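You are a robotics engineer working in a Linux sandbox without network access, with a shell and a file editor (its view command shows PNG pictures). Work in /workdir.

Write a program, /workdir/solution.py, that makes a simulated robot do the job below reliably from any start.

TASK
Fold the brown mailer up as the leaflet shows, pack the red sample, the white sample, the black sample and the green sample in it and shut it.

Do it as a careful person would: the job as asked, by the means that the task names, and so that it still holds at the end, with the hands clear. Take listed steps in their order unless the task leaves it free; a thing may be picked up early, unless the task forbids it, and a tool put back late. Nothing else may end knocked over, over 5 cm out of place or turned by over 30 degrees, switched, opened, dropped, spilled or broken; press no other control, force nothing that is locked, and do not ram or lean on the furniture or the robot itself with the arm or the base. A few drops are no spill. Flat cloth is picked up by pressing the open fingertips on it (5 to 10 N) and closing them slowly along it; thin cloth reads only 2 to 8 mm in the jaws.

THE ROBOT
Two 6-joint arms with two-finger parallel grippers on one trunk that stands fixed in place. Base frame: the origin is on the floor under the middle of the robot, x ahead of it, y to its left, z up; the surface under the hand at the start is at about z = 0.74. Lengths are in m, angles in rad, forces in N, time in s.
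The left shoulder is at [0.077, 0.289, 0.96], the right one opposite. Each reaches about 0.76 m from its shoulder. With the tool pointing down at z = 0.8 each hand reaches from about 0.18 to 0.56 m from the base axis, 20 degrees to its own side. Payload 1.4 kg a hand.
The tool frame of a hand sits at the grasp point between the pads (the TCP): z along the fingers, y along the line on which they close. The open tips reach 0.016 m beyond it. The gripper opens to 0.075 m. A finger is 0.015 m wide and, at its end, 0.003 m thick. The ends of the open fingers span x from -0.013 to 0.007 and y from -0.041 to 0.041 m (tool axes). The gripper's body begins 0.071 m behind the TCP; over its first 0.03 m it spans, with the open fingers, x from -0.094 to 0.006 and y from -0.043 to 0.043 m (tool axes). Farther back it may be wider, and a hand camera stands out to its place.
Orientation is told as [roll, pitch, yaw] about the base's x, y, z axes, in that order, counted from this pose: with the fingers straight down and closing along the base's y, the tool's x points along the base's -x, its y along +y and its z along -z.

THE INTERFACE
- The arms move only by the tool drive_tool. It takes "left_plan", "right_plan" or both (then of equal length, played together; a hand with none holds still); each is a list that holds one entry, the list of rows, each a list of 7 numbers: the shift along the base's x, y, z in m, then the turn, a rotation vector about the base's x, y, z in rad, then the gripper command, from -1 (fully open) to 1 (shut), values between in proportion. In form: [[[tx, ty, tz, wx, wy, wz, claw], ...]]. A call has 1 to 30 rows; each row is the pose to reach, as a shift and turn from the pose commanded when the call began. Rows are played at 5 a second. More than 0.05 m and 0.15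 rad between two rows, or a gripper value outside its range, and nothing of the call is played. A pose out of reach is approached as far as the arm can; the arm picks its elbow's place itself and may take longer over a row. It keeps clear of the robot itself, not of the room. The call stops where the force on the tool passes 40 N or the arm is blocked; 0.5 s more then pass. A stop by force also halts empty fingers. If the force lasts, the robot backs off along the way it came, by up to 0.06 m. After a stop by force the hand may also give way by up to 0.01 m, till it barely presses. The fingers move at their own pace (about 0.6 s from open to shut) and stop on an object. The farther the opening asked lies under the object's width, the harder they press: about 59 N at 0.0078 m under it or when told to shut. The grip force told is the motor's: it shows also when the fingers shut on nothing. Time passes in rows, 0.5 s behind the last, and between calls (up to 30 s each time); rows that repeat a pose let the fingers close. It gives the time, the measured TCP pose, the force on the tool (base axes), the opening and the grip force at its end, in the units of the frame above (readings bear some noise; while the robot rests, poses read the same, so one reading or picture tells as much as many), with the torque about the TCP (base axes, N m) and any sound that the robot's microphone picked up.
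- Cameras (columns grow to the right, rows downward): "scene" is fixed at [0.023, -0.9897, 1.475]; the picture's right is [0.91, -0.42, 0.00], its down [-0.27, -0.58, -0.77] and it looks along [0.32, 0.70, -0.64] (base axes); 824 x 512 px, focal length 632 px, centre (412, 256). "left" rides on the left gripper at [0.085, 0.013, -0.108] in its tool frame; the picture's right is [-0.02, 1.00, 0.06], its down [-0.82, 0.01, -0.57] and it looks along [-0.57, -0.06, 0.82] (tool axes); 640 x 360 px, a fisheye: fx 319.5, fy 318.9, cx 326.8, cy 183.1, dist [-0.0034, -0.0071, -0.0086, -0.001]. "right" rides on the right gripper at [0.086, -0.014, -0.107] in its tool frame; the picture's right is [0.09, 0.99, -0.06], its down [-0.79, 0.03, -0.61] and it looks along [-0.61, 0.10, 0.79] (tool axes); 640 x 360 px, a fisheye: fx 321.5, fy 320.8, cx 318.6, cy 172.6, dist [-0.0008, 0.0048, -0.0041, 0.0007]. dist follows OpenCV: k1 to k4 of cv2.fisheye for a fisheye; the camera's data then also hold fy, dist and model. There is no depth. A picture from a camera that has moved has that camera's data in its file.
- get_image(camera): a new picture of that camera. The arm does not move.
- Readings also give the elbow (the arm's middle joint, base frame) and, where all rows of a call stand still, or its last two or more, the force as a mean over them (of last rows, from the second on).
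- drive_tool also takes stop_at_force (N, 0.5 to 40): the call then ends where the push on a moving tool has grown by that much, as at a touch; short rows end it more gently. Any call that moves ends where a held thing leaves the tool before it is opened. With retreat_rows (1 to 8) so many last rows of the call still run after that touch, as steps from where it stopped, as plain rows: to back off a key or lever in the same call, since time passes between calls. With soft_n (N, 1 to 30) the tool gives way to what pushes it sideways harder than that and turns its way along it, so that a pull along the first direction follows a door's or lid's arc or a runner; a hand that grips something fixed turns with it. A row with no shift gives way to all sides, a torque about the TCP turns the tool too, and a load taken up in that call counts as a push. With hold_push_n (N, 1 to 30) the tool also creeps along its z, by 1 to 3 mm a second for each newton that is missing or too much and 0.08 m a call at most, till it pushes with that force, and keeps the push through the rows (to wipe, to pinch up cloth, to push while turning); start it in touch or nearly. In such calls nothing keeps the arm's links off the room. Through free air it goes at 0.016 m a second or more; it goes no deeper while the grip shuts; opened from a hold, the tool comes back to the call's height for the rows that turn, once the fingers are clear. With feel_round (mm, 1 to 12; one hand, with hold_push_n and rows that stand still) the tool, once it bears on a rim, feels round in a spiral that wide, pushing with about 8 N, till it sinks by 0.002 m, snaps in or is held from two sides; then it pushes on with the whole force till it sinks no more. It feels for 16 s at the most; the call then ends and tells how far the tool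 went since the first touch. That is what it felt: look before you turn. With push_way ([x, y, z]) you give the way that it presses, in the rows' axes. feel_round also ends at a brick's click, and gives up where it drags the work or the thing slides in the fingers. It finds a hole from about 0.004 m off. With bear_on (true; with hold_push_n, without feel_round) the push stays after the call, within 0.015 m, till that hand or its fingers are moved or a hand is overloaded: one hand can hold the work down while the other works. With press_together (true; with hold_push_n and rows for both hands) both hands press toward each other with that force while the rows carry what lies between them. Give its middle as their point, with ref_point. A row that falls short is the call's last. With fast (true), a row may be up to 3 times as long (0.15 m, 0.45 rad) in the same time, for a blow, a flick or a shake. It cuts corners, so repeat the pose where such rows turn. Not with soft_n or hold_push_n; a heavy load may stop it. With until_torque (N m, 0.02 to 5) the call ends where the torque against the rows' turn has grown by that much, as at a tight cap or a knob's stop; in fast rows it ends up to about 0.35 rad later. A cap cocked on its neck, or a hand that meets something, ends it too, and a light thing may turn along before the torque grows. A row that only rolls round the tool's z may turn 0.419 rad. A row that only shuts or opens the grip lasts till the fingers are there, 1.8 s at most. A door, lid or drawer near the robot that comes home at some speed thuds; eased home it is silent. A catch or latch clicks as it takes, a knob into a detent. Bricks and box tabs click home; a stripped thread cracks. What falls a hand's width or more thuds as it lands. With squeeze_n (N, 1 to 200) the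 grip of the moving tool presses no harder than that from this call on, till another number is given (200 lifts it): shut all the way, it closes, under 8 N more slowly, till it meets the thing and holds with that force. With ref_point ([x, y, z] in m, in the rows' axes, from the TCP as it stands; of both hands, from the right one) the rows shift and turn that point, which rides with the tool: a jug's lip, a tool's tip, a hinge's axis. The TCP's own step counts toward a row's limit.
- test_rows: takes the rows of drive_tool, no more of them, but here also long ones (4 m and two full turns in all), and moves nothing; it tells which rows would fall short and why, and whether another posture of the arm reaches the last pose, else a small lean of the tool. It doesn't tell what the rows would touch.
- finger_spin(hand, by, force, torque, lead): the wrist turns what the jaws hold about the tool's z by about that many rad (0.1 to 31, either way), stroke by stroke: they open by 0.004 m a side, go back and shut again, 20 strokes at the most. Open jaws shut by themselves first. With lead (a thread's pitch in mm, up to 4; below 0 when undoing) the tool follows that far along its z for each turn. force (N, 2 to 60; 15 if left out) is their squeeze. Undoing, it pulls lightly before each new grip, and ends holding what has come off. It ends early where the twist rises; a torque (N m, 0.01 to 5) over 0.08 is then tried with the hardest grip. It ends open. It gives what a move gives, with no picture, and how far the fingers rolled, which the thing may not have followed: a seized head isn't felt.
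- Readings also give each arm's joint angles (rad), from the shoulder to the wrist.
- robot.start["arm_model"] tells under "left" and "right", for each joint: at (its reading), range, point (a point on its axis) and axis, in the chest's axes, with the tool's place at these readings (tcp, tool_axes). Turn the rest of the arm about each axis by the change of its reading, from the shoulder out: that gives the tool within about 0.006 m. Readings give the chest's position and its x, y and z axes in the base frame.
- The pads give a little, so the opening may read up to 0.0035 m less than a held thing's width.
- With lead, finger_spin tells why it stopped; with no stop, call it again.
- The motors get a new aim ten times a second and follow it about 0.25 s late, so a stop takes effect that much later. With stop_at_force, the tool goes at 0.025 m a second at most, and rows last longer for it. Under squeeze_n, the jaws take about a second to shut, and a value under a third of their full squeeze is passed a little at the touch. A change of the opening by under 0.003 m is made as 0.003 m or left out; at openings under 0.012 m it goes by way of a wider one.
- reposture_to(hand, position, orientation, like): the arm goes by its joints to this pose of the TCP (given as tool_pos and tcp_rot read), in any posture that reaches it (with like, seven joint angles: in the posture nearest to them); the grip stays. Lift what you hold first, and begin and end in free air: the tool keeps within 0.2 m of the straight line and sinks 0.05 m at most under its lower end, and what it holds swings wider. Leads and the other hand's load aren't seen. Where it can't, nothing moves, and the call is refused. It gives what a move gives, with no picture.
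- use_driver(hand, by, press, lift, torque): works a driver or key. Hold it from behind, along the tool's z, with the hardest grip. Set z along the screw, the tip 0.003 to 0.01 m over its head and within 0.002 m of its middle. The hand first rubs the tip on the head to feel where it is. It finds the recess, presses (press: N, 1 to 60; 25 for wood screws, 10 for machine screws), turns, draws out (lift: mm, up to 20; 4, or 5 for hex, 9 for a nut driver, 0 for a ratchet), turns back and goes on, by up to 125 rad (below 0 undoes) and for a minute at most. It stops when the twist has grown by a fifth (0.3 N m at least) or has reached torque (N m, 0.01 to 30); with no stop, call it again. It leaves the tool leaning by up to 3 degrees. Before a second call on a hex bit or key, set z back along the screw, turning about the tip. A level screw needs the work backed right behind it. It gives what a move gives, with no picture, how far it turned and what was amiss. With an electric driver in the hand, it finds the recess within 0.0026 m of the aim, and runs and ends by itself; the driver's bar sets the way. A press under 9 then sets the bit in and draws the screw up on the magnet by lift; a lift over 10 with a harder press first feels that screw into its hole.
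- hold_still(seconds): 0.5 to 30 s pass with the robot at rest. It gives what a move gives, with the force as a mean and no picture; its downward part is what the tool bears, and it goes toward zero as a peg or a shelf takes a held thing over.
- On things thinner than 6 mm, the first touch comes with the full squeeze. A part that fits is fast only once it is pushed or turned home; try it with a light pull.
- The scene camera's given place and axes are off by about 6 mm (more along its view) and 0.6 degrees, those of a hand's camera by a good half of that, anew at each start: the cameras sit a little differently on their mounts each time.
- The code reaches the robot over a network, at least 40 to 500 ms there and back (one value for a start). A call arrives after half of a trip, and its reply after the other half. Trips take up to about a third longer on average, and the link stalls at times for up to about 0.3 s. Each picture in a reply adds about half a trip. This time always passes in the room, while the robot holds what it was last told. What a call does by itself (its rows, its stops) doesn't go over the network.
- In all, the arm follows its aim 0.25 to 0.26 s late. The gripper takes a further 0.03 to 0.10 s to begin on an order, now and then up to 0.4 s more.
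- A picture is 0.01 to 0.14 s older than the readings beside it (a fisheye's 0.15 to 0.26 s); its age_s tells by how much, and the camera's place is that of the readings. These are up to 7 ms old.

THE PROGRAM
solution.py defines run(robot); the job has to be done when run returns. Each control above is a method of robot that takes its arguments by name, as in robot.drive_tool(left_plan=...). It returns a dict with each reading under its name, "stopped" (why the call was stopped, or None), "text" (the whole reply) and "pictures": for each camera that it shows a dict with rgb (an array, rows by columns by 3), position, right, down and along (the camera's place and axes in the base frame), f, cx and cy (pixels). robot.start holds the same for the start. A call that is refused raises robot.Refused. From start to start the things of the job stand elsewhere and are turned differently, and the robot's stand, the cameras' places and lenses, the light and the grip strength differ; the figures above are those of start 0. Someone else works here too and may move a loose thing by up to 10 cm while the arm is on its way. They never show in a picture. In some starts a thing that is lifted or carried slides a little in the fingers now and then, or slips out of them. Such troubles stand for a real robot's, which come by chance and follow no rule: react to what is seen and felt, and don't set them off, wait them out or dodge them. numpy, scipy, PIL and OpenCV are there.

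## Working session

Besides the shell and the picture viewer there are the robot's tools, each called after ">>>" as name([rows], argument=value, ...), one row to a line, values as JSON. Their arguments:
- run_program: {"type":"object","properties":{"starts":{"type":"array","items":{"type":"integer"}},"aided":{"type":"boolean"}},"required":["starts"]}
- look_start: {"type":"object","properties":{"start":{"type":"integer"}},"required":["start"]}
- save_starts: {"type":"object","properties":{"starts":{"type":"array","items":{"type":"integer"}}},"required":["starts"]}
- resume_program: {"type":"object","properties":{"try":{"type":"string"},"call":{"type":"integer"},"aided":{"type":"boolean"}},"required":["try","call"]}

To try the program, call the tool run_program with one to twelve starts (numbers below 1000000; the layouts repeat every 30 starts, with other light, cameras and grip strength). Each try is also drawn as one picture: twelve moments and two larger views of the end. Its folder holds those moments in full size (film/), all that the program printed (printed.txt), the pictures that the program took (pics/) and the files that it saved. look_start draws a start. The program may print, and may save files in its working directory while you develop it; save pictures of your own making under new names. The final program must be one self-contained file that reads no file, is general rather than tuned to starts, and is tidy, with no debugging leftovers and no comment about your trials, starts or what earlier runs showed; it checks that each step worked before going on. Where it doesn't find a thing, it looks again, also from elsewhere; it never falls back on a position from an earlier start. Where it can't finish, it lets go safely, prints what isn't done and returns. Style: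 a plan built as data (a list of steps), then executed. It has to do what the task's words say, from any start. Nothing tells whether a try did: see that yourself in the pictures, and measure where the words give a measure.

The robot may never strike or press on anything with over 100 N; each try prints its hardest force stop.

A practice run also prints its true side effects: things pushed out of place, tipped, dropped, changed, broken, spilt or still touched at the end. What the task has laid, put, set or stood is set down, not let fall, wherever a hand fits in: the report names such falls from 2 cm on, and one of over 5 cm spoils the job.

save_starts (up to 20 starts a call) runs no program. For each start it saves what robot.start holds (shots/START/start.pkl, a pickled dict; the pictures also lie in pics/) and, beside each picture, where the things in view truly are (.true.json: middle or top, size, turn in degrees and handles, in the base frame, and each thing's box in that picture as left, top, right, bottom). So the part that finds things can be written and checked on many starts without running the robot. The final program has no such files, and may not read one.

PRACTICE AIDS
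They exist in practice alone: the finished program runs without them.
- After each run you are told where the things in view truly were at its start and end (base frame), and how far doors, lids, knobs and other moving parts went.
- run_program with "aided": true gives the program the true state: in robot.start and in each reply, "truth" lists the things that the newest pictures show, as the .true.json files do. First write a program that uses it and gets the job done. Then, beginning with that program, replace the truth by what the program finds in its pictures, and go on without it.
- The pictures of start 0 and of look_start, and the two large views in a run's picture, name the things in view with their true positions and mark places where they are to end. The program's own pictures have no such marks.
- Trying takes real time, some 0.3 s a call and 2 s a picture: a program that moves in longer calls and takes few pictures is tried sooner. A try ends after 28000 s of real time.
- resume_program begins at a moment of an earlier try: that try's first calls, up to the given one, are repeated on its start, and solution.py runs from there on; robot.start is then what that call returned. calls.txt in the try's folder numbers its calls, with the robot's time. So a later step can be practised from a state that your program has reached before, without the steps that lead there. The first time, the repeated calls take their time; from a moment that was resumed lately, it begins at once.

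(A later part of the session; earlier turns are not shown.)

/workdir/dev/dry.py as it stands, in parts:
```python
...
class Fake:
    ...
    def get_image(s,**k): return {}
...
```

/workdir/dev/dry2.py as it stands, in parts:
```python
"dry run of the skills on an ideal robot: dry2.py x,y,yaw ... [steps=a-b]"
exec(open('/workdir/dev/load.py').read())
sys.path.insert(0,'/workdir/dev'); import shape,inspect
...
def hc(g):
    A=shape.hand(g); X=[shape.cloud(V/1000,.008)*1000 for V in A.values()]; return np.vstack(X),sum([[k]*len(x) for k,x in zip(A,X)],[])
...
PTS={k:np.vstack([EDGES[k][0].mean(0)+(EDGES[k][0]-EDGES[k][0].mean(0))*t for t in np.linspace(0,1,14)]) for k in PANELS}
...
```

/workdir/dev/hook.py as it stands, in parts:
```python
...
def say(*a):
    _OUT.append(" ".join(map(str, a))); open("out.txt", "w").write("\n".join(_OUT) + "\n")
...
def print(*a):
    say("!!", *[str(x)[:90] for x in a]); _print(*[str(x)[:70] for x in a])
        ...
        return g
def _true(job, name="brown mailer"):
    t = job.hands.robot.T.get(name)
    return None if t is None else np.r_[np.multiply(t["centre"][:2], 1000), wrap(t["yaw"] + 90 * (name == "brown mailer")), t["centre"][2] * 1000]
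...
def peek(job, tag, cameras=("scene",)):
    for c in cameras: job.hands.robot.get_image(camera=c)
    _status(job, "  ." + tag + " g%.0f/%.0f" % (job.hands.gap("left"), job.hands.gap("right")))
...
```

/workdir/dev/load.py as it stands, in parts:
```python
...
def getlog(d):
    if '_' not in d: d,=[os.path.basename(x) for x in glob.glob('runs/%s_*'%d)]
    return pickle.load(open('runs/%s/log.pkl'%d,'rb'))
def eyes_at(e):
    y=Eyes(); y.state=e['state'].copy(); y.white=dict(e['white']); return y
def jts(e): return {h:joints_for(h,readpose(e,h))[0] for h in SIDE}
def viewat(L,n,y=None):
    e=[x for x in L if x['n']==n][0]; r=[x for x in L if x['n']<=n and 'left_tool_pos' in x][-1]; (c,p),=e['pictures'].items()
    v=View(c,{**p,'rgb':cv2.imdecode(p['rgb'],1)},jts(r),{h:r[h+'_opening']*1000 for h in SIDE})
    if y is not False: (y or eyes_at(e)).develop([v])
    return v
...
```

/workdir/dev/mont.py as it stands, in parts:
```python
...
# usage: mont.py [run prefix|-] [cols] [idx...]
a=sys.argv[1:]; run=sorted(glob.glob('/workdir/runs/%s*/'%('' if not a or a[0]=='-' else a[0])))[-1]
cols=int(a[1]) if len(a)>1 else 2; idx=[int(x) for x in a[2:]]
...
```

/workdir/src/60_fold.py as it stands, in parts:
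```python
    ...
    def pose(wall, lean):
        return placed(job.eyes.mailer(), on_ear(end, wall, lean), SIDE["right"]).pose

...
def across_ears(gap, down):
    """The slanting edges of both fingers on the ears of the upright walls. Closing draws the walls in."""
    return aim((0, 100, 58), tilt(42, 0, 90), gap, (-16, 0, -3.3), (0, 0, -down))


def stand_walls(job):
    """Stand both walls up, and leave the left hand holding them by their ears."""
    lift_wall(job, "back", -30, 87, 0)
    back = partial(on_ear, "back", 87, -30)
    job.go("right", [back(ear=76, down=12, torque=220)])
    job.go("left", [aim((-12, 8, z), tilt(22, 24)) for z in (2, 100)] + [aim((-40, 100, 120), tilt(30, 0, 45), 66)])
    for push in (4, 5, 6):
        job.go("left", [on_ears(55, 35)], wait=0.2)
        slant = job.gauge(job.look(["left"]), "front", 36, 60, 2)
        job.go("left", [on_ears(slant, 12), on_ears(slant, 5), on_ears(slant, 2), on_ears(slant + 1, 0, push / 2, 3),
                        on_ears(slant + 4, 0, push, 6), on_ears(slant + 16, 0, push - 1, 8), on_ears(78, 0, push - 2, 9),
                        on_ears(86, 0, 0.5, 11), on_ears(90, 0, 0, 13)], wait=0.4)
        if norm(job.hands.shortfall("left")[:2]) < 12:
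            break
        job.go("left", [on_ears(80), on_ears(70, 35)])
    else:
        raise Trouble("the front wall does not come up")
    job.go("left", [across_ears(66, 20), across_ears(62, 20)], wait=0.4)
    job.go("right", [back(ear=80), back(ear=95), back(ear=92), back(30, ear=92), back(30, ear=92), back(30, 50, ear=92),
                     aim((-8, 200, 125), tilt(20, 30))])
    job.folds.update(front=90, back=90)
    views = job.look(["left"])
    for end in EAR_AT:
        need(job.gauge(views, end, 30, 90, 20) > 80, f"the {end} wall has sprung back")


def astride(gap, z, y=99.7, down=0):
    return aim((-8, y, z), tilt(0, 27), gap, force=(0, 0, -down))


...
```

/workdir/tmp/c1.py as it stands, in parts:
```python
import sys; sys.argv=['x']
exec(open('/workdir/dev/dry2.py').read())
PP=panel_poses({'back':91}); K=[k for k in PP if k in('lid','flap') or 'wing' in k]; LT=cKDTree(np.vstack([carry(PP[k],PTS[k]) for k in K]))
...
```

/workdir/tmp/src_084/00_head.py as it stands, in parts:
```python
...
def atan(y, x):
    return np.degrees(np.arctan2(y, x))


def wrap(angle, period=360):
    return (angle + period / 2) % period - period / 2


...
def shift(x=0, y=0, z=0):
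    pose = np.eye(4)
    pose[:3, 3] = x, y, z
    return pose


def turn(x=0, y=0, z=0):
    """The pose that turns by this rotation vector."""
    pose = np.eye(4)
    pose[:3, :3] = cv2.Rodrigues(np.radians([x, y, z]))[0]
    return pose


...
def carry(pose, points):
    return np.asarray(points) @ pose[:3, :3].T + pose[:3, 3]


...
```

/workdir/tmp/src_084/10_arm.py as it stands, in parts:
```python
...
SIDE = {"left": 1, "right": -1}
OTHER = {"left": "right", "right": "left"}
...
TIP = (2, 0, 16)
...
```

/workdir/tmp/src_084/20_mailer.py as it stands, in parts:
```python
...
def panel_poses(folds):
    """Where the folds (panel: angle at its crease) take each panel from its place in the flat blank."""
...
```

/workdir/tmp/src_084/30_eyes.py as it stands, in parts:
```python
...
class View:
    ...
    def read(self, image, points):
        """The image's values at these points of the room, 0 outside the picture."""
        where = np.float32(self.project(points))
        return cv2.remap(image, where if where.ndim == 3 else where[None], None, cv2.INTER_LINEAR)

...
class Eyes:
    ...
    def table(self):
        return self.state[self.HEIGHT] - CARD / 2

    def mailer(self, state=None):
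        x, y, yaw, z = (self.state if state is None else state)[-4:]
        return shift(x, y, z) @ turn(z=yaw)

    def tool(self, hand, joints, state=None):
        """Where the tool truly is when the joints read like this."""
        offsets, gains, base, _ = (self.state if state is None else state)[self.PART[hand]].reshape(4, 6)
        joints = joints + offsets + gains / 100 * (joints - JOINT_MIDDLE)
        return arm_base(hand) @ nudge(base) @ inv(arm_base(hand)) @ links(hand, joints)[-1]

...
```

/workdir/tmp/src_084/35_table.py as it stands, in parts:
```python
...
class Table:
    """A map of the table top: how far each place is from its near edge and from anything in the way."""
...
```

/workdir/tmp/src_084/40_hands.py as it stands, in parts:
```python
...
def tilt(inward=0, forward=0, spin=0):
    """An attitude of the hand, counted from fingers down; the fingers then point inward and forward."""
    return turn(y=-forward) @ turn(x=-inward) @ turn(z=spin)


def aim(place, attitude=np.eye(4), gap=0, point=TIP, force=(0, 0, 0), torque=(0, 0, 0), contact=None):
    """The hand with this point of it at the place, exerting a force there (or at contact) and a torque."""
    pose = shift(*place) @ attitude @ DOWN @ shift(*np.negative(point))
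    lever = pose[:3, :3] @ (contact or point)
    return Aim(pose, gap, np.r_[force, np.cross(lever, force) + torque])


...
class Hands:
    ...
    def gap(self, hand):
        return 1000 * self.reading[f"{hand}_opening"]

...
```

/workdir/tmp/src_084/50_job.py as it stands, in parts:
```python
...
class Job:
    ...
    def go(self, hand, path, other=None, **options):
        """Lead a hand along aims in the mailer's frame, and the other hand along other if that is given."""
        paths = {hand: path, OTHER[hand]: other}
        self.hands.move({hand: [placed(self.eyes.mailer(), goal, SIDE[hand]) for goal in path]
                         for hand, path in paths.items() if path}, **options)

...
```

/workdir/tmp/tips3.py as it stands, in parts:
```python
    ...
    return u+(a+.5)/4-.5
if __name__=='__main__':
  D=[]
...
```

```bash
cd /workdir && dev/o
```

```text
19:04
== 085_start30
   spy white True [ 239.2 -285.8   16.7] true [ 260. -280.   17.  748.]
!! pack the white sample: the white sample is not where it was seen
!! pack the white sample: the white sample is not where it was seen
   spy white True [ 377.3 -182.3  267.5] true [ 378. -199.  -93.  748.]
!! pack the white sample: the white sample is not where it was seen
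#272 560s 15 pack the white sa
!! The mailer is folded, packed and shut.
#377 783s 20 shut the lid | [379   6  -1 742] err[0.4 0.1 0.2 0.7] B91 LID91 TK89
== 085_start31
!! pack the green sample: the green sample is not in the fingers
#347 694s 17 pack the green sa
!! The mailer is folded, packed and shut.
#395 806s 20 shut the lid | [384  -2   1 740] err[-0.9 -0.3  0.1  0.6] B91 LID91 TK89
== 085_start36
!! stand the walls up and lock the right side: the tabs of the right side have not clicked ho
!! stand the walls up and lock the right side: the right side has sprung back half rolled
!! stand the walls up and lock the right side: the right side has sprung back half rolled
!! stand the walls up and lock the right side: the right side has sprung back half rolled
#203 426s 10 stand the walls u
#203 426s 10 stand the walls up and l | [389  -2  -1 741] err[3.6 0.4 0.  0.9] F53 B48 lbe86 rO47 rT48 rI57
== 085_start43
   spy white True [ 423.8 -596.6  117.7] true [372. 326.  93. 744.]
#21 22s 0 find the mailer and 
   fit 0.16 [392.    0.8   0.8]
#35 52s 2 slide the mailer bet
   gauge left front ear 96 true 89.8
#63 98s 4 fold the left front 
   gauge front 48 true 59.0
   gauge front 52 true 59.1
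!! stand the walls up and lock the right side: the front wall does not come up
   gauge back 90 true 83.9
#169 356s 10 stand the walls u
   spy white False None true [372. 326.  93. 744.]
!! pack the white sample: the white sample is not where it was seen
   spy white True [409.4 205.9  85.8] true [412. 217.  86. 744.]
#271 531s 15 pack the white sa
!! The mailer is folded, packed and shut.
#376 744s 20 shut the lid | [386   0  -2 740] err[-0.2  1.4  0.2  3.8] B91 LID91 TK89
== 085_start44
   spy white True [ 281.7 -211.1   88.4] true [ 257. -210.  -96.  746.]
#21 22s 0 find the mailer and 
!! move samples out of the way: the white sample is not where it was seen
#63 126s 1 move samples out of
   #196 stopped in row 11 (left hand): the force on the tool passed its limit at 40 N (t
   #198 right hand out of reach, approached as far as the arm can: row 1 (row 1: joint 6
!! lock the left side: a pose was out of reach
   #202 right hand out of reach, approached as far as the arm can: row 2 (row 2: joint 6
#208 444s 11 lock the left sid
   #360 right hand out of reach, approached as far as the arm can: row 15 (row 15: joint
!! fold the wings and the flap: a pose was out of reach
   fit 0.04 [391.8   5.8 -16.4]
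   gauge flap 4 true 49.6
!! fold the wings and the flap: the lid is not in the fingers
!! fold the wings and the flap: the lid is not in the fingers
!! fold the wings and the flap: the lid is not in the fingers
#407 843s 19 fold the wings an
#407 843s 19 fold the wings and the f | [446 -41 -54 741] err[ 8.4 21.7 -0.5  2. ] B90 TK50 rW70
== 085_start45
   spy white True [ 397.5 -390.4   32.4] true [ 403. -384. -145.  757.]
#21 27s 0 find the mailer and 
   gauge front 70 true 51.0
!! stand the walls up and lock the right side: the front wall has sprung back
   gauge front 56 true 48.5
!! stand the walls up and lock the right side: the tabs of the right side have not clicked ho
!! stand the walls up and lock the right side: the tabs of the right side have not clicked ho
!! stand the walls up and lock the right side: the tabs of the right side have not clicked ho
#264 609s 10 stand the walls u
#264 609s 10 stand the walls up and l | [396  -3  -6 752] err[ 2.1 -5.3 -0.4  2.4] F54 B46 lfe80 lbe79 rT41
== 085_start46
   #38 stopped in row 6 (right hand): the held thing left the tool; the commanded pose 
!! move samples out of the way: the green sample is not in the fingers
#72 138s 1 move samples out of
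   gauge front 50 true 43.4
   gauge front 52 true 43.4
   gauge front 52 true 43.5
!! stand the walls up and lock the right side: the front wall does not come up
   fit 0.65 [398.8  70.7   4. ]
#224 507s 10 stand the walls u
   #230 stopped in row 10 (left hand): the force on the tool passed its limit at 40 N (t
#239 544s 11 lock the left sid
   #365 stopped in row 6 (right hand): the held thing left the tool; the commanded pose 
!! pack the green sample: the green sample is not in the fingers
   spy green True [ 312.7 -137.7  118.2] true [ 314. -136.  113.  754.]
   #387 stopped in row 7 (right hand): the held thing left the tool; the commanded pose 
!! pack the green sample: the green sample is not in the fingers
#421 893s 17 pack the green sa
!! The mailer is folded, packed and shut.
#461 997s 20 shut the lid | [383  12  -3 747] err[-0.6  0.2  0.3  0.1] B91 LID91 TK89
== 085_start50
   gauge right back ear 96 true 89.6
#103 207s 8 fold the right bac
   #143 stopped in row 10 (right hand): the force on the tool passed its limit at 40 N (
#155 349s 10 stand the walls u
   #204 stopped in row 7 (left hand): the held thing left the tool; the commanded pose i
!! pack the red sample: the red sample is not in the fingers
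#249 528s 14 pack the red samp
   spy white True [ 404.  -209.6  268.4] true [ 382. -213.   88.  739.]
   spy white True [ 404.3 -213.9  268. ] true [ 382. -213.   88.  739.]
!! pack the white sample: the white sample is not in the fingers
#297 622s 15 pack the white sa
!! The mailer is folded, packed and shut.
#403 838s 20 shut the lid | [385  -2   0 734] err[ 0.4 -0.5  0.   2.5] B91 LID91 TK89
== 085_start55
   #236 stopped in row 4 (left hand): the held thing left the tool; the commanded pose i
!! pack the white sample: the white sample is not in the fingers
#281 553s 15 pack the white sa
!! The mailer is folded, packed and shut.
#386 766s 20 shut the lid | [383  -1   0 742] err[-0.4 -0.8 -0.5  3.1] F89 B91 LID91 TK89
== 085_start63
   gauge left back ear 104 true 89.5
#62 103s 5 fold the left back 
!! pack the red sample: the red sample is not in the fingers
#204 418s 14 pack the red samp
!! The mailer is folded, packed and shut.
#329 659s 20 shut the lid | [385   8   1 734] err[-0.5 -1.4  0.3  1.4] B91 LID91 TK89
== 085_start64
   spy white True [ 420.1 -181.   -25.3] true [ 402. -172.  -16.  739.]
#21 25s 0 find the mailer and 
!! move samples out of the way: the white sample is not where it was seen
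#63 120s 1 move samples out of
   spy red False None true [ 347. -185.  -90.  739.]
!! pack the red sample: the red sample is not where it was seen
#282 590s 14 pack the red samp
   #362 stopped in row 8 (left hand): the held thing left the tool; the commanded pose i
!! pack the green sample: the green sample is not in the fingers
   spy green True [343.5 159.7  93.3] true [342. 195.  91. 821.]
   spy green True [345.7 158.3  92.7] true [342. 195.  91. 821.]
#407 820s 17 pack the green sa
!! The mailer is folded, packed and shut.
#453 933s 20 shut the lid | [385  -8   1 734] err[ 1.  -1.9 -0.4  1.8] F89 B91 LID91 TK89
== 085_start83
   spy white False None true [ 422.  150. -126.  740.]
   spy white True [ 172.2 -526.9  100.6] true [ 422.  150. -126.  740.]
#25 35s 0 find the mailer and 
   gauge left front ear 56 true 90.2
!! fold the left front ear: it does not look done
   gauge left front ear 64 true 90.2
#93 148s 4 fold the left front
   gauge left back ear 56 true 89.9
!! fold the left back ear: it does not look done
   gauge left back ear 56 true 89.8
   gauge left back ear 64 true 95.0
#121 211s 5 fold the left back
!! lock the left side: it does not look done
!! lock the left side: the left side has sprung back half rolled
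!! lock the left side: the left side has sprung back half rolled
!! lock the left side: the left side has sprung back half rolled
#237 483s 11 lock the left sid
#237 483s 11 lock the left side | [391  19  -2 734] err[ 0.3 -1.3  0.2  0.9] B89 lO90 lT81 lI98
```

```bash
cd /workdir
F='grep -v "^[0-9]* [a-z_]*  |$"'; dev/tr 085_start36 135 175 | grep -v "^[0-9]* [a-z_]*  |$" | cut -c1-150; echo;  dev/tr 085_start45 125 190 | grep -v "^[0-9]* [a-z_]*  |$" | grep -v "make_up\|visit\|let_go" | cut -c1-150
```

```text
135 lift_wall R 106,-101,26 g2  | rbe88
136 lift_wall L -18,10,0 g0 F1,1,18 R 68,-106,45 g2  | rbe76 B52
137 crease_wa R 82,-101,65 g30 F4,2,0  | rbe87 B20
138 lift_wall R 91,-101,39 g2  |
139 lift_wall R 47,-107,41 g2 F1,0,4  | rbe75 B76
140 crease_wa R 75,-104,72 g30  | rbe87 B33
141 lift_wall R 79,-102,44 g2  |
142 lift_wall R 36,-108,34 g2  | rbe75 B89
143 stand_wal L -18,10,0 g0 F2,1,14 R 33,-108,31 g2 F-4,-2,16  |
144 stand_wal L -40,100,120 g66 R 34,-108,31 g2 F-3,-2,13  |
145 stand_wal L -39,75,94 g66  |
147 stand_wal L 0,72,58 g66 F-1,-1,14  | lfe97
148 stand_wal L -2,73,55 g64 F-1,-1,21  |
149 stand_wal R -8,-200,126 g0  | F92
151 roll_side R -7,-92,69 g73  | rT68 rI22 rO89 rfe90 rbe90
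152 roll_side R -8,-88,12 g35  | rI55 rT98 lbe88
153 make_up_h R -10,-88,7 g35  |
154 make_up_h  | rI59
157 roll_side R -9,-101,8 g8  | rI111 rT69
158 roll_side R -13,-103,-1 g9 F-2,0,24  |
159 roll_side R -10,-94,9 g22  | rI98
161 roll_side R -9,-101,10 g8  | rI111
162 roll_side R -14,-104,-2 g9 F-2,1,24  |
163 roll_side R -9,-94,9 g22  | rI98
164 roll_side R -8,-100,9 g8  | rI111
165 roll_side R -14,-104,2 g8 F-5,1,27  |
166 roll_side R -9,-94,7 g22  | rI99
167 make_up_h R -9,-94,10 g22  |
168 roll_side R -8,-101,9 g9  | rI111
169 roll_side R -13,-104,2 g9 F-5,0,28  |
170 roll_side R -9,-94,10 g22  | rI98
171 roll_side R -7,-102,111 g75  | rI63 rT54 rO52
172 let_go L 0,70,66 g75  |
173 let_go L -2,146,138 g74  | M(385,-2,740,-1,0) rI57 rT48 rO47 lfe89
174 let_go R -59,-102,208 g75  |
175 visit L -138,267,189 g74  | F53


125 lift_wall L -19,10,0 g0 F-2,1,19 R 61,-107,41 g2  | rbe76 B50
126 crease_wa R 82,-103,66 g30  | rbe87 B19
127 lift_wall L -19,10,0 g0 F0,0,16 R 89,-99,40 g2  |
128 lift_wall R 40,-109,35 g2  | rbe76 B73
129 crease_wa R 75,-101,72 g30  | rbe87 B32
130 lift_wall R 79,-100,42 g2  |
131 lift_wall L -19,10,0 g0 F-1,1,19 R 33,-109,30 g2  | rbe76 B87
132 stand_wal R 29,-108,25 g2 F-1,0,10  |
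133 stand_wal L -39,101,122 g66  |
134 stand_wal L -40,74,95 g66  |
136 stand_wal L -33,71,60 g67 F-4,0,18  | lfe101 F60
137 stand_wal L -26,71,97 g66 R 29,-108,25 g2 F-2,-2,15  | lfe90
138 stand_wal L -42,71,95 g66  |
140 stand_wal L -30,74,58 g67 F-5,1,18 R 29,-109,25 g2 F-1,0,12  | M(389,-2,750,-3,0)
141 stand_wal L -26,70,98 g66 R 29,-109,25 g2 F-3,-3,15  |
142 stand_wal L -41,71,94 g66  |
144 stand_wal L -5,75,60 g66 F-1,-1,15 R 30,-111,25 g2 F-1,-1,11  | M(396,-2,750,-6,0) rbe72 lfe95 rfe80 F78
145 stand_wal L -36,77,48 g63 F-2,-1,19  | lfe98 F52
146 stand_wal R -8,-199,125 g0 F-4,0,-2  | M(398,-1,750,-5,0) lfe101
158 lock_firs L -20,11,0 g0 F1,-1,14  |
159 crease_wa R -89,-119,121 g30  |
160 lift_wall R 77,-101,44 g2  | rbe87
161 lift_wall R 32,-110,29 g2 F1,-1,5  | rbe75 B92
162 stand_wal R 27,-111,24 g2 F5,3,7  |
163 stand_wal L -39,100,121 g66  |
164 stand_wal L -41,75,92 g66  |
166 stand_wal L -18,71,64 g66 F-2,1,15 R 28,-110,25 g2 F1,1,9  | lfe99 rfe76
167 stand_wal L -26,72,98 g66  | lfe90
168 stand_wal L -43,72,94 g66  |
170 stand_wal L 9,75,58 g66 F1,-2,13  |
171 stand_wal L 7,76,55 g63 F0,-1,20  |
172 stand_wal R -9,-201,124 g0  | F92
174 roll_side R -15,-97,61 g72  | M(398,-1,755,-6,3) rbe93 lO3 rT42
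175 roll_side R -17,-96,4 g33  | M(398,-1,750,-6,0) rfe83
179 roll_side R -6,-100,9 g2  | rfe92
180 roll_side R -9,-96,10 g22  |
181 roll_side R -7,-100,10 g2  |
182 roll_side R -8,-96,11 g22  |
183 roll_side R -7,-99,10 g2  |
184 roll_side R -8,-96,10 g22  |
185 roll_side R -7,-100,10 g2  |
186 roll_side R -7,-96,10 g22  |
187 roll_side R -9,-101,108 g75  |
```

```bash
cd /workdir && cat > tmp/w4.py <<'E'
exec(open('/workdir/dev/load.py').read())
def wall(T,end):
    for k in (f'brown mailer {end} wall',):
        if k in T: return T[k]['now']
    for h in SIDE:
        t=T.get(f'brown mailer {h} {end} ear')
        if t and 'axis' in t:
            a=np.array(t['axis']); a=a*np.sign(a[2]); return atan(a[2],(a[0] if end=='back' else -a[0]))
    return np.nan
if __name__=='__main__':
  for d in sorted(sum([glob.glob('runs/%s*'%a) for a in sys.argv[1:]],[])):
    L=getlog(d[5:]); o=d[5:].replace('start','')
    M=None
    for i,e in enumerate(L):
        T={t['name']:t for t in e.get('truth',[])}
        if 'brown mailer' in T: M=T['brown mailer']
        if e.get('where')=='stand_walls' and 'left_tool_pos' in e:
            y=eyes_at(e); p=carry(inv(y.mailer())@y.tool('left',jts(e)['left']),TIP)
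            nx=L[i+1]
            if nx['call']=='get_image':
                T.update({t['name']:t for t in nx.get('truth',[])})
                if p[2]>80: o+=' [g%d/%.0f'%(L[i+2]['folds']['front'],wall(T,'front'))
                else: o+=' => x%.0f z%.0f g%.0f F%.0f B%.0f err%s'%(p[0],p[2],e['left_opening']*1e3,wall(T,'front'),wall(T,'back'),np.int32(np.round(y.state[-4:]-np.r_[np.multiply(M['centre'][:2],1e3),wrap(M['yaw']+90),M['centre'][2]*1e3])))
            elif L[i-1]['call']=='get_image': o+=' x%.0f F%.0f]'%(p[0],wall(T,'front'))
        if e.get('where')=='roll_side' and 'right_ft_force' in e and e['right_ft_force'][2]>18 and e['right_opening']<.012 or 'click' in e.get('text','') : o+=' C' if 'click' in e['text'] else ' p(F%.0f B%.0f)'%(wall(T,'front'),wall(T,'back'))
    print(o)
E
python tmp/w4.py 084 085
```

```text
084_33 [g50/49 x4 F92] => x3 z55 g62 F92 B90 err[ 0 -2  1  1] C
084_34 [g48/43 x8 F92] => x8 z58 g62 F88 B90 err[1 0 0 2] C
084_35 [g48/47 x2 F92] => x0 z57 g62 F92 B90 err[0 2 0 2] C C
084_37 [g48/47 x2 F92] => x-0 z56 g61 F92 B91 err[ 0 -1  1  0] C C
084_48 [g46/46 x2 F92] => x2 z56 g62 F92 B89 err[1 3 1 2] C C
084_51 [g48/44 x8 F92] => x7 z58 g62 F92 B90 err[1 0 1 1] C C
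084_53 [g50/47 x3 F92] => x1 z56 g62 F92 B91 err[-1 -1  0  2] p(F91 B91) C C
084_56 [g48/47 x3 F92] => x2 z57 g62 F92 B89 err[-1  1  0  1] C C
084_58 [g48/45 x5 F92] => x3 z58 g62 F92 B88 err[0 4 0 1] C C
084_59 [g46/44 x4 F92] => x4 z57 g62 F92 B90 err[-1  1  1  1] C C
085_30 [g46/44 x3 F92] => x1 z56 g62 F92 B90 err[ 1 -1  0  1] C C
085_31 [g48/44 x8 F92] => x6 z56 g61 F92 B89 err[-1  3  2  1] C C
085_36 [g42/44 x0 F92] => x-2 z55 g62 F92 B91 err[-1  0  0  1] p(F91 B91) p(F91 B91) p(F91 B91) p(F91 B91)
085_43 [g46/47 x-34 F59] [g48/47 x-32 F59] [g52/47 x-24 F59] [g52/47 x5 F90] => x5 z59 g62 F91 B84 err[-3  1  0  4] C C
085_44 [g46/44 x4 F92] => x4 z57 g61 F92 B89 err[1 1 0 2] C C
085_45 [g50/49 x-33 F60] [g60/60 x-30 F61] [g60/61 x-5 F78] => x-37 z48 g63 F51 B39 err[-14  -3   3   2] [g54/49 x-18 F66] [g56/49 x9 F92] => x7 z55 g62 F92 B92 err[-3  0  1  2] [g52/54 x-1 F92] => x-2 z56 g62 F91 B90 err[ 0 -4 -1  2] [g54/54 x4 F92] => x3 z55 g62 F92 B90 err[-1 -3 -1  2]
085_46 [g50/44 x-44 F43] [g52/44 x-42 F44] [g52/44 x-34 F44] [g44/49 x-7 F92] => x-7 z59 g61 F91 B89 err[ 3  4 -1  0] C C
085_50 [g46/46 x1 F92] => x-0 z56 g62 F92 B90 err[0 0 0 2] C C
085_55 [g44/43 x1 F89] => x-0 z56 g62 F90 B88 err[ 1 -1  0  3] C C
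085_63 [g50/49 x4 F92] => x3 z55 g62 F92 B90 err[-1 -1  0  1] C C
085_64 [g48/44 x6 F92] => x4 z58 g62 F92 B90 err[ 1 -2  0  2] C C
085_83 [g44/44 x1 F92] => x2 z57 g62 F92 B89 err[0 1 1 1] C C
```

```bash
cd /workdir && sed -n 1,30p dev/shape.py; python -c "
import pickle;print({k:v[0] for k,v in pickle.load(open('runs/085_start36/states.pkl','rb')).items()})"; cat dev/peek.py | head -20; dev/pics 085_start36 146-151 raw
```

```text
import numpy as np
from scipy.spatial import ConvexHull
from kin import *
def box(lo,hi): return np.array([[x,y,z] for x in (lo[0],hi[0]) for y in (lo[1],hi[1]) for z in (lo[2],hi[2])],float)
def cyl(a,b,r,n=10):
    a,b=np.array(a,float),np.array(b,float); d=(b-a)/np.linalg.norm(b-a); u=np.cross(d,[.3,.5,.81]); u/=np.linalg.norm(u); v=np.cross(d,u)
    ring=np.array([r*(np.cos(t)*u+np.sin(t)*v) for t in np.arange(n)*2*np.pi/n]); return np.r_[a+ring,b+ring]
PROF=[(7,16),(-2,16),(-13,0),(-33,-22),(-55,-39),(-75,-47),(-93,-50),(-94,-72)]
def hand(g):
    parts={}
    for s in (1,-1):
        for i in range(len(PROF)-2):
            V=[]
            for x,z in PROF[i+1:i+3]:
                t=3+(16-z)*0.2
                V+=[[xx,s*(g/2+tt),z] for xx in (x,7) for tt in (0,t)]
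            parts['f%d%+d'%(i,s)]=np.array(V,float)
    parts['rail']=box((-94,-48,-85),(6,48,-71)); parts['cyl']=cyl((-44,0,-85),(-44,0,-196),29)
    parts['stalk']=box((-20,-10,-130),(80,10,-116)); parts['cam']=box((73,-26,-135),(100,26,-100))
    return parts
def arm(h,p,R,g):
    q,m=ik(h,p,R); _,_,P,Ax=fk(h,q,True); parts={k:p+V/1000@R.T for k,V in hand(g*1000).items()}
    parts['j5']=cyl(P[4]-Ax[4]*.03,P[4]-Ax[4]*.092,.031)
    parts['j4']=cyl(P[3]-Ax[3]*.035,P[3]+Ax[3]*.035,.031)
    parts['fore']=cyl(P[2],P[3],.035); parts['upper']=cyl(P[1],P[2],.035)
    return parts
def cloud(V,step=.006):
    H=ConvexHull(V); out=[]
    for s in H.simplices:
        a,b,c=V[s]; n=int(max(np.linalg.norm(b-a),np.linalg.norm(c-a),np.linalg.norm(c-b))/step)+1
{2: 0, 21: 1, 43: 2, 57: 3, 75: 4, 85: 5, 91: 6, 97: 7, 108: 8, 114: 9, 120: 10, 203: 11}

def _after_move(hands, out, paths, speed=150, *a, **k):
    if speed < 210: hands.robot.get_image(camera="scene")
_wrap(Hands, "move", _after_move)
```

View /workdir/start0/pics/000_scene.png

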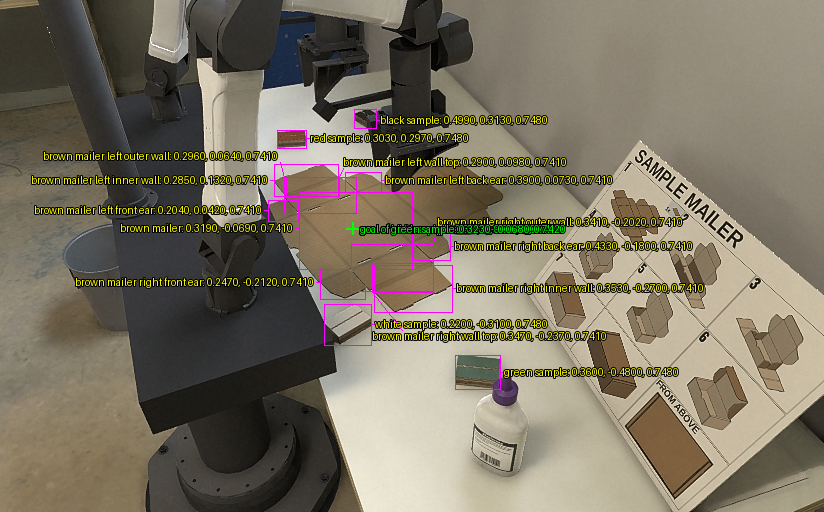

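```bash
cd /workdir && cat > dev/x4.py <<'E'

_N0 = 156
def _thaw(job, blob):
    d, e, h, t = _pk.loads(blob); vars(job).update(d); vars(job.eyes).update(e); job.folds.update(front=90, back=90)
    job.table = Table.__new__(Table); vars(job.table).update(t); job.table.distances = np.float64(job.table.distances)
    job.go("left", [across_ears(62, 20)], [astride(34, 10, 90, 3)])
def rep(job, h, tag):
    r = job.hands.robot; r.get_image(camera=OTHER[h]); M = inv(job.eyes.mailer())
    say(r.n, tag, carry(M @ job.hands.pose(h), TIP), "heel", carry(M @ job.hands.pose(h), (6, 0, -71)), "g%.1f" % job.hands.gap(h), job.hands.reading[h + "_ft_force"], [round(r.T["brown mailer %s %s" % (h, k)]["now"]) for k in ("outer wall", "wall top", "inner wall")], job.hands.heard)
def heel(gap, z, y=99.7, down=0, lean=45):
    return aim((28, y, z), tilt(0, lean), gap, force=(0, 0, -down), contact=(6, 0, -50))
def lock_first_side(job):
    h = "right"; rep(job, h, "start")
    job.go(h, [heel(34, 12, 90, 3)], wait=0.4); rep(job, h, "leant")
    job.go(h, [heel(0, 12)], wait=1); rep(job, h, "pinched")
    job.go(h, [heel(0, 12)] * 4, squeeze=6); rep(job, h, "light")
    for f in (6, 12, 18, 24):
        job.go(h, [heel(0, 7, down=f)], wait=0.6); rep(job, h, "press %d" % f)
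    job.hands.robot.get_image(camera="scene")
    raise _Halt
E
dev/build from=085_start36:120 last=10 dev/x4.py && echo ok
```

```text
resume runs/085_start36 120 step 10
ok
```

>>> resume_program(try="085_start36", call=156, aided=true)

```text
start 36: the program ran to its end; ended at 355 s after 22 calls; force stops 1, the hardest at 40 N; side effects: sample box right side is still touched; sample box right inner is still touched; sample box left front ear is still touched; sample box left back ear is still touched; sample box right roll is still touched; picture: runs/086_start36/film.png
truly, at the start (base frame, m): brown mailer middle [0.343, -0.075, 0.74], turned -100.0 degrees; red sample middle [0.365, -0.45, 0.747], turned -106.0 degrees; brown mailer inside top [0.347, -0.075, 0.741], turned -100.0 degrees; white sample middle [0.547, 0.08, 0.747], turned -42.0 degrees; black sample middle [0.444, -0.386, 0.747], turned 100.0 degrees; green sample middle [0.435, 0.243, 0.747], turned -175.0 degrees; brown mailer left front ear middle [0.272, 0.068, 0.74], turned to -0.0 degrees (shut 90.0, open 0.0); brown mailer right wall top middle [0.314, -0.242, 0.74], turned to 0.0 degrees (shut 90.0, open 0.0); brown mailer right outer wall middle [0.32, -0.208, 0.74], turned to 0.0 degrees (shut 90.0, open 0.0); brown mailer right inner wall middle [0.308, -0.276, 0.74], turned to 0.0 degrees (shut 90.0, open 0.0); brown mailer left outer wall middle [0.366, 0.058, 0.74], turned to 0.0 degrees (shut 90.0, open 0.0); brown mailer right back ear middle [0.414, -0.217, 0.74], turned to 0.0 degrees (shut 90.0, open 0.0); brown mailer right front ear middle [0.228, -0.185, 0.74], turned to -0.0 degrees (shut 90.0, open 0.0); brown mailer left wall top middle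 [0.372, 0.093, 0.74], turned to 0.0 degrees (shut 90.0, open 0.0); brown mailer front wall middle [0.249, -0.058, 0.74], turned to 0.0 degrees (shut 90.0, open 0.0); brown mailer left inner wall middle [0.378, 0.127, 0.74], turned to 0.0 degrees (shut 90.0, open 0.0)
truly, at the end (base frame, m): brown mailer middle [0.397, 0.002, 0.74], turned -90.0 degrees; red sample middle [0.365, -0.45, 0.747], turned -106.0 degrees; brown mailer inside top [0.401, 0.002, 0.741], turned -90.0 degrees; black sample middle [0.444, -0.386, 0.747], turned 100.0 degrees; green sample middle [0.493, 0.313, 0.747], turned -175.0 degrees; brown mailer right outer wall middle [0.397, -0.101, 0.772], turned to 89.7 degrees (shut 90.0, open 0.0); brown mailer right inner wall middle [0.397, -0.095, 0.772], turned to 89.4 degrees (shut 90.0, open 0.0); brown mailer right front ear middle [0.36, -0.098, 0.771], turned to 89.6 degrees (shut 90.0, open 0.0); brown mailer right wall top middle [0.397, -0.098, 0.803], turned to 91.0 degrees (shut 90.0, open 0.0); brown mailer right back ear middle [0.434, -0.097, 0.771], turned to 89.6 degrees (shut 90.0, open 0.0); brown mailer left front ear middle [0.359, 0.105, 0.771], turned to 85.0 degrees (shut 90.0, open 0.0); brown mailer left back ear middle [0.432, 0.105, 0.771], turned to 85.7 degrees (shut 90.0, open 0.0); brown mailer left outer wall middle [0.396, 0.137, 0.74], turned to 0.4 degrees (shut 90.0, open 0.0); brown mailer left lid wing middle [0.465, 0.118, 0.866], turned to 0.0 degrees (shut 90.0, open 0.0); brown mailer front wall middle [0.331, 0.002, 0.771], turned to 87.1 degrees (shut 90.0, open 0.0); brown mailer back wall middle [0.462, 0.003, 0.771], turned to 87.9 degrees (shut 90.0, open 0.0)
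truly, parts that move: brown mailer left front ear turns from 90 (shut) to 0 (open) degrees: -0 at the start, -0 to 96.7 on the way, 85 at the end; brown mailer right wall top turns from 90 (shut) to 0 (open) degrees: 0 at the start, 0 to 98.3 on the way, 91 at the end; brown mailer right outer wall turns from 90 (shut) to 0 (open) degrees: 0 at the start, 0 to 90.3 on the way, 89.7 at the end; brown mailer right inner wall turns from 90 (shut) to 0 (open) degrees: 0 at the start, 0 to 110.1 on the way, 89.4 at the end; brown mailer left outer wall turns from 90 (shut) to 0 (open) degrees: 0 at the start, 0 to 0.4 on the way, 0.4 at the end; brown mailer right back ear turns from 90 (shut) to 0 (open) degrees: 0 at the start, 0 to 90.4 on the way, 89.6 at the end; brown mailer right front ear turns from 90 (shut) to 0 (open) degrees: -0 at the start, -0 to 91.3 on the way, 89.6 at the end; brown mailer left wall top turns from 90 (shut) to 0 (open) degrees: 0 at the start, 0 to 40.2 on the way, 16.3 at the end
```

```bash
cd /workdir && dev/o "" all; dev/pics 086 170-172 raw
```

```text
19:19
== 086_start36
160 start [-10.1 -88.8   6.6] heel [-52.3 -88.8  82.8] g33.8 [1.7, 1.4, -0.1] [89, 97, 60] 
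162 leant [  7.3 -89.2   5.9] heel [-53.2 -90.5  68.5] g34.0 [-5.8, -0.7, 9.9] [90, 98, 59] 
164 pinched [ 12.3 -99.8   8.6] heel [ -48.  -102.4   71.4] g8.5 [-3.6, 0.5, 4.9] [90, 70, 110] 
166 light [ 12.6 -99.8   8.5] heel [ -47.6 -102.3   71.4] g9.2 [-1.7, -0.2, 3.0] [90, 72, 108] 
   #167 heard: click, click
168 press 6 [ 12.2 -99.9   6.8] heel [ -48.3 -102.    69.5] g9.2 [-6.0, -0.6, 17.2] [90, 81, 100] heard: click, click
170 press 12 [  11.7 -100.3    5.5] heel [ -48.8 -102.    68.1] g9.2 [-7.5, -1.3, 24.0] [90, 89, 92] 
172 press 18 [  10.2 -101.5    2.5] heel [ -49.9 -103.    65.5] g9.2 [-6.9, -0.5, 28.2] [90, 91, 90] 
   #173 stopped in row 4 (right hand): the force on the tool passed its limit at 40 N (t
177 press 24 [ 13.8 -97.4   4.8] heel [-46.7 -99.5  67.5] g9.4 [-5.4, -1.2, 31.3] [90, 91, 89] 
halt
real 49s cpu 1s
```

```bash
cd /workdir && cat > tmp/w5.py <<'E'
import sys; A_=sys.argv[1:]; sys.argv=['x']
exec(open('/workdir/dev/dry2.py').read())
for d in sorted(sum([glob.glob('runs/%s*'%a) for a in A_],[])):
    L=getlog(d[5:]); o=d[5:].replace('start',''); TT={}
    for i,e in enumerate(L):
        TT.update({t['name']:t for t in e.get('truth',[])})
        if e.get('where')=='stand_walls' and 'left_tool_pos' in e and L[i-1]['call']=='get_image':
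            y=eyes_at(e); M=TT['brown mailer']; M=shift(*np.multiply(M['centre'],1e3))@turn(z=M['yaw']+90)
            P=inv(M)@y.tool('right',jts(L[i-2])['right']); X,n=hc(0); X=carry(P,X); tr=cKDTree(X); best=(99,)
            for F in range(44,92,2):
                pp=panel_poses({'front':F,'right front ear':89})
                for k in ('front','right front ear'):
                    dd,jj=tr.query(carry(pp[k],PTS[k])); a=dd.argmin(); best=min(best,(round(dd[a]),F,k[-3:],n[jj[a]]))
            p=carry(inv(M)@y.tool('left',jts(e)['left']),TIP)
            o+=' | R%s lean%.0f yaw%.0f %s -> L%s F%.0f'%(np.int32(carry(P,TIP)),atan(P[0,2],-P[2,2]),atan(P[1,2],P[0,2]),' '.join(map(str,best)),np.int32(p),TT['brown mailer front wall']['now']); break
    print(o)
E
python tmp/w5.py 084 085; dev/tr 085_start46 170 192 | grep "stand_w" | cut -c1-150; dev/tr 085_start43 115 135 | grep "stand_w" | cut -c1-150
```

```text
084_33 | R[  31 -108   30] lean55 yaw14 3 50 ear rail -> L[ 2 72 59] F49
084_34 | R[  33 -107   33] lean55 yaw15 5 50 ear rail -> L[ 7 75 61] F43
084_35 | R[  31 -106   31] lean55 yaw15 3 50 ear rail -> L[ 1 73 60] F47
084_37 | R[  36 -110   28] lean55 yaw15 4 48 ear rail -> L[ 0 71 58] F47
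084_48 | R[  35 -106   30] lean55 yaw15 3 52 ear rail -> L[ 2 75 60] F46
084_51 | R[  35 -108   30] lean55 yaw15 4 52 ear rail -> L[ 6 74 60] F44
084_53 | R[  31 -108   31] lean55 yaw15 4 50 ear rail -> L[ 2 71 59] F47
084_56 | R[  30 -107   31] lean55 yaw14 3 48 ear rail -> L[ 2 74 59] F47
084_58 | R[  33 -106   33] lean56 yaw14 4 58 ear f5+1 -> L[ 5 75 60] F44
084_59 | R[  32 -106   29] lean55 yaw15 2 50 ear rail -> L[ 2 74 59] F44
085_30 | R[  31 -109   31] lean55 yaw14 4 50 ear rail -> L[ 2 71 59] F44
085_31 | R[  34 -107   32] lean55 yaw16 5 52 ear rail -> L[ 3 77 59] F44
085_36 | R[  34 -107   32] lean55 yaw15 5 50 ear rail -> L[-1 72 58] F44
085_43 | R[  29 -104   25] lean53 yaw16 2 50 ear rail -> L[-35  73  62] F59
085_44 | R[  32 -107   31] lean55 yaw15 4 50 ear rail -> L[ 3 76 61] F43
085_45 | R[  28 -110   27] lean54 yaw15 3 48 ear rail -> L[-34  68  62] F60
085_46 | R[  24 -109   17] lean53 yaw14 1 46 ear rail -> L[-47  73  59] F43
085_50 | R[  30 -106   31] lean55 yaw15 4 48 ear rail -> L[ 1 72 60] F46
085_55 | R[  32 -109   34] lean56 yaw14 6 50 ear rail -> L[ 1 72 61] F43
085_63 | R[  31 -108   31] lean55 yaw15 4 50 ear rail -> L[ 2 72 58] F48
085_64 | R[  33 -109   33] lean55 yaw15 6 50 ear rail -> L[ 6 72 61] F44
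085_83 | R[  33 -106   30] lean55 yaw15 3 52 ear rail -> L[ 0 74 60] F44
172 stand_wal R 27,-115,17 g2 F0,0,11  |
173 stand_wal L -38,101,121 g66  |
174 stand_wal L -40,75,95 g66  |
176 stand_wal L -44,69,59 g67 F-6,-1,16  | lfe104
177 stand_wal L -25,70,99 g66  | lfe90
178 stand_wal L -41,72,97 g66  |
180 stand_wal L -42,70,60 g67 F-6,-2,18 R 27,-115,17 g2 F2,-2,8  | lfe97
181 stand_wal L -27,71,97 g66  | lfe90
182 stand_wal L -41,73,95 g66  |
184 stand_wal L -34,68,62 g66 F-6,-1,16  | M(404,68,747,4,0) lfe104 rfe84
185 stand_wal L -24,71,98 g66  | lfe90
121 stand_wal R 25,-109,21 g2 F1,1,9  |
122 stand_wal L -40,102,120 g66 F-4,0,0  |
123 stand_wal L -40,75,94 g66  |
125 stand_wal L -34,71,59 g67 F-4,1,18  | lfe98 F59
126 stand_wal L -23,73,98 g66  | lfe90
127 stand_wal L -42,72,95 g66  |
129 stand_wal L -32,70,59 g67 F-6,1,17  | M(403,-5,736,-2,0) lfe96
130 stand_wal L -25,73,99 g66 R 25,-110,22 g2 F-2,0,11  | lfe90
131 stand_wal L -42,74,97 g66  |
133 stand_wal L -24,71,62 g67 F-4,0,16  | M(405,-5,736,-4,0) lfe98 rfe84
134 stand_wal L -24,73,97 g66  | lfe90
```

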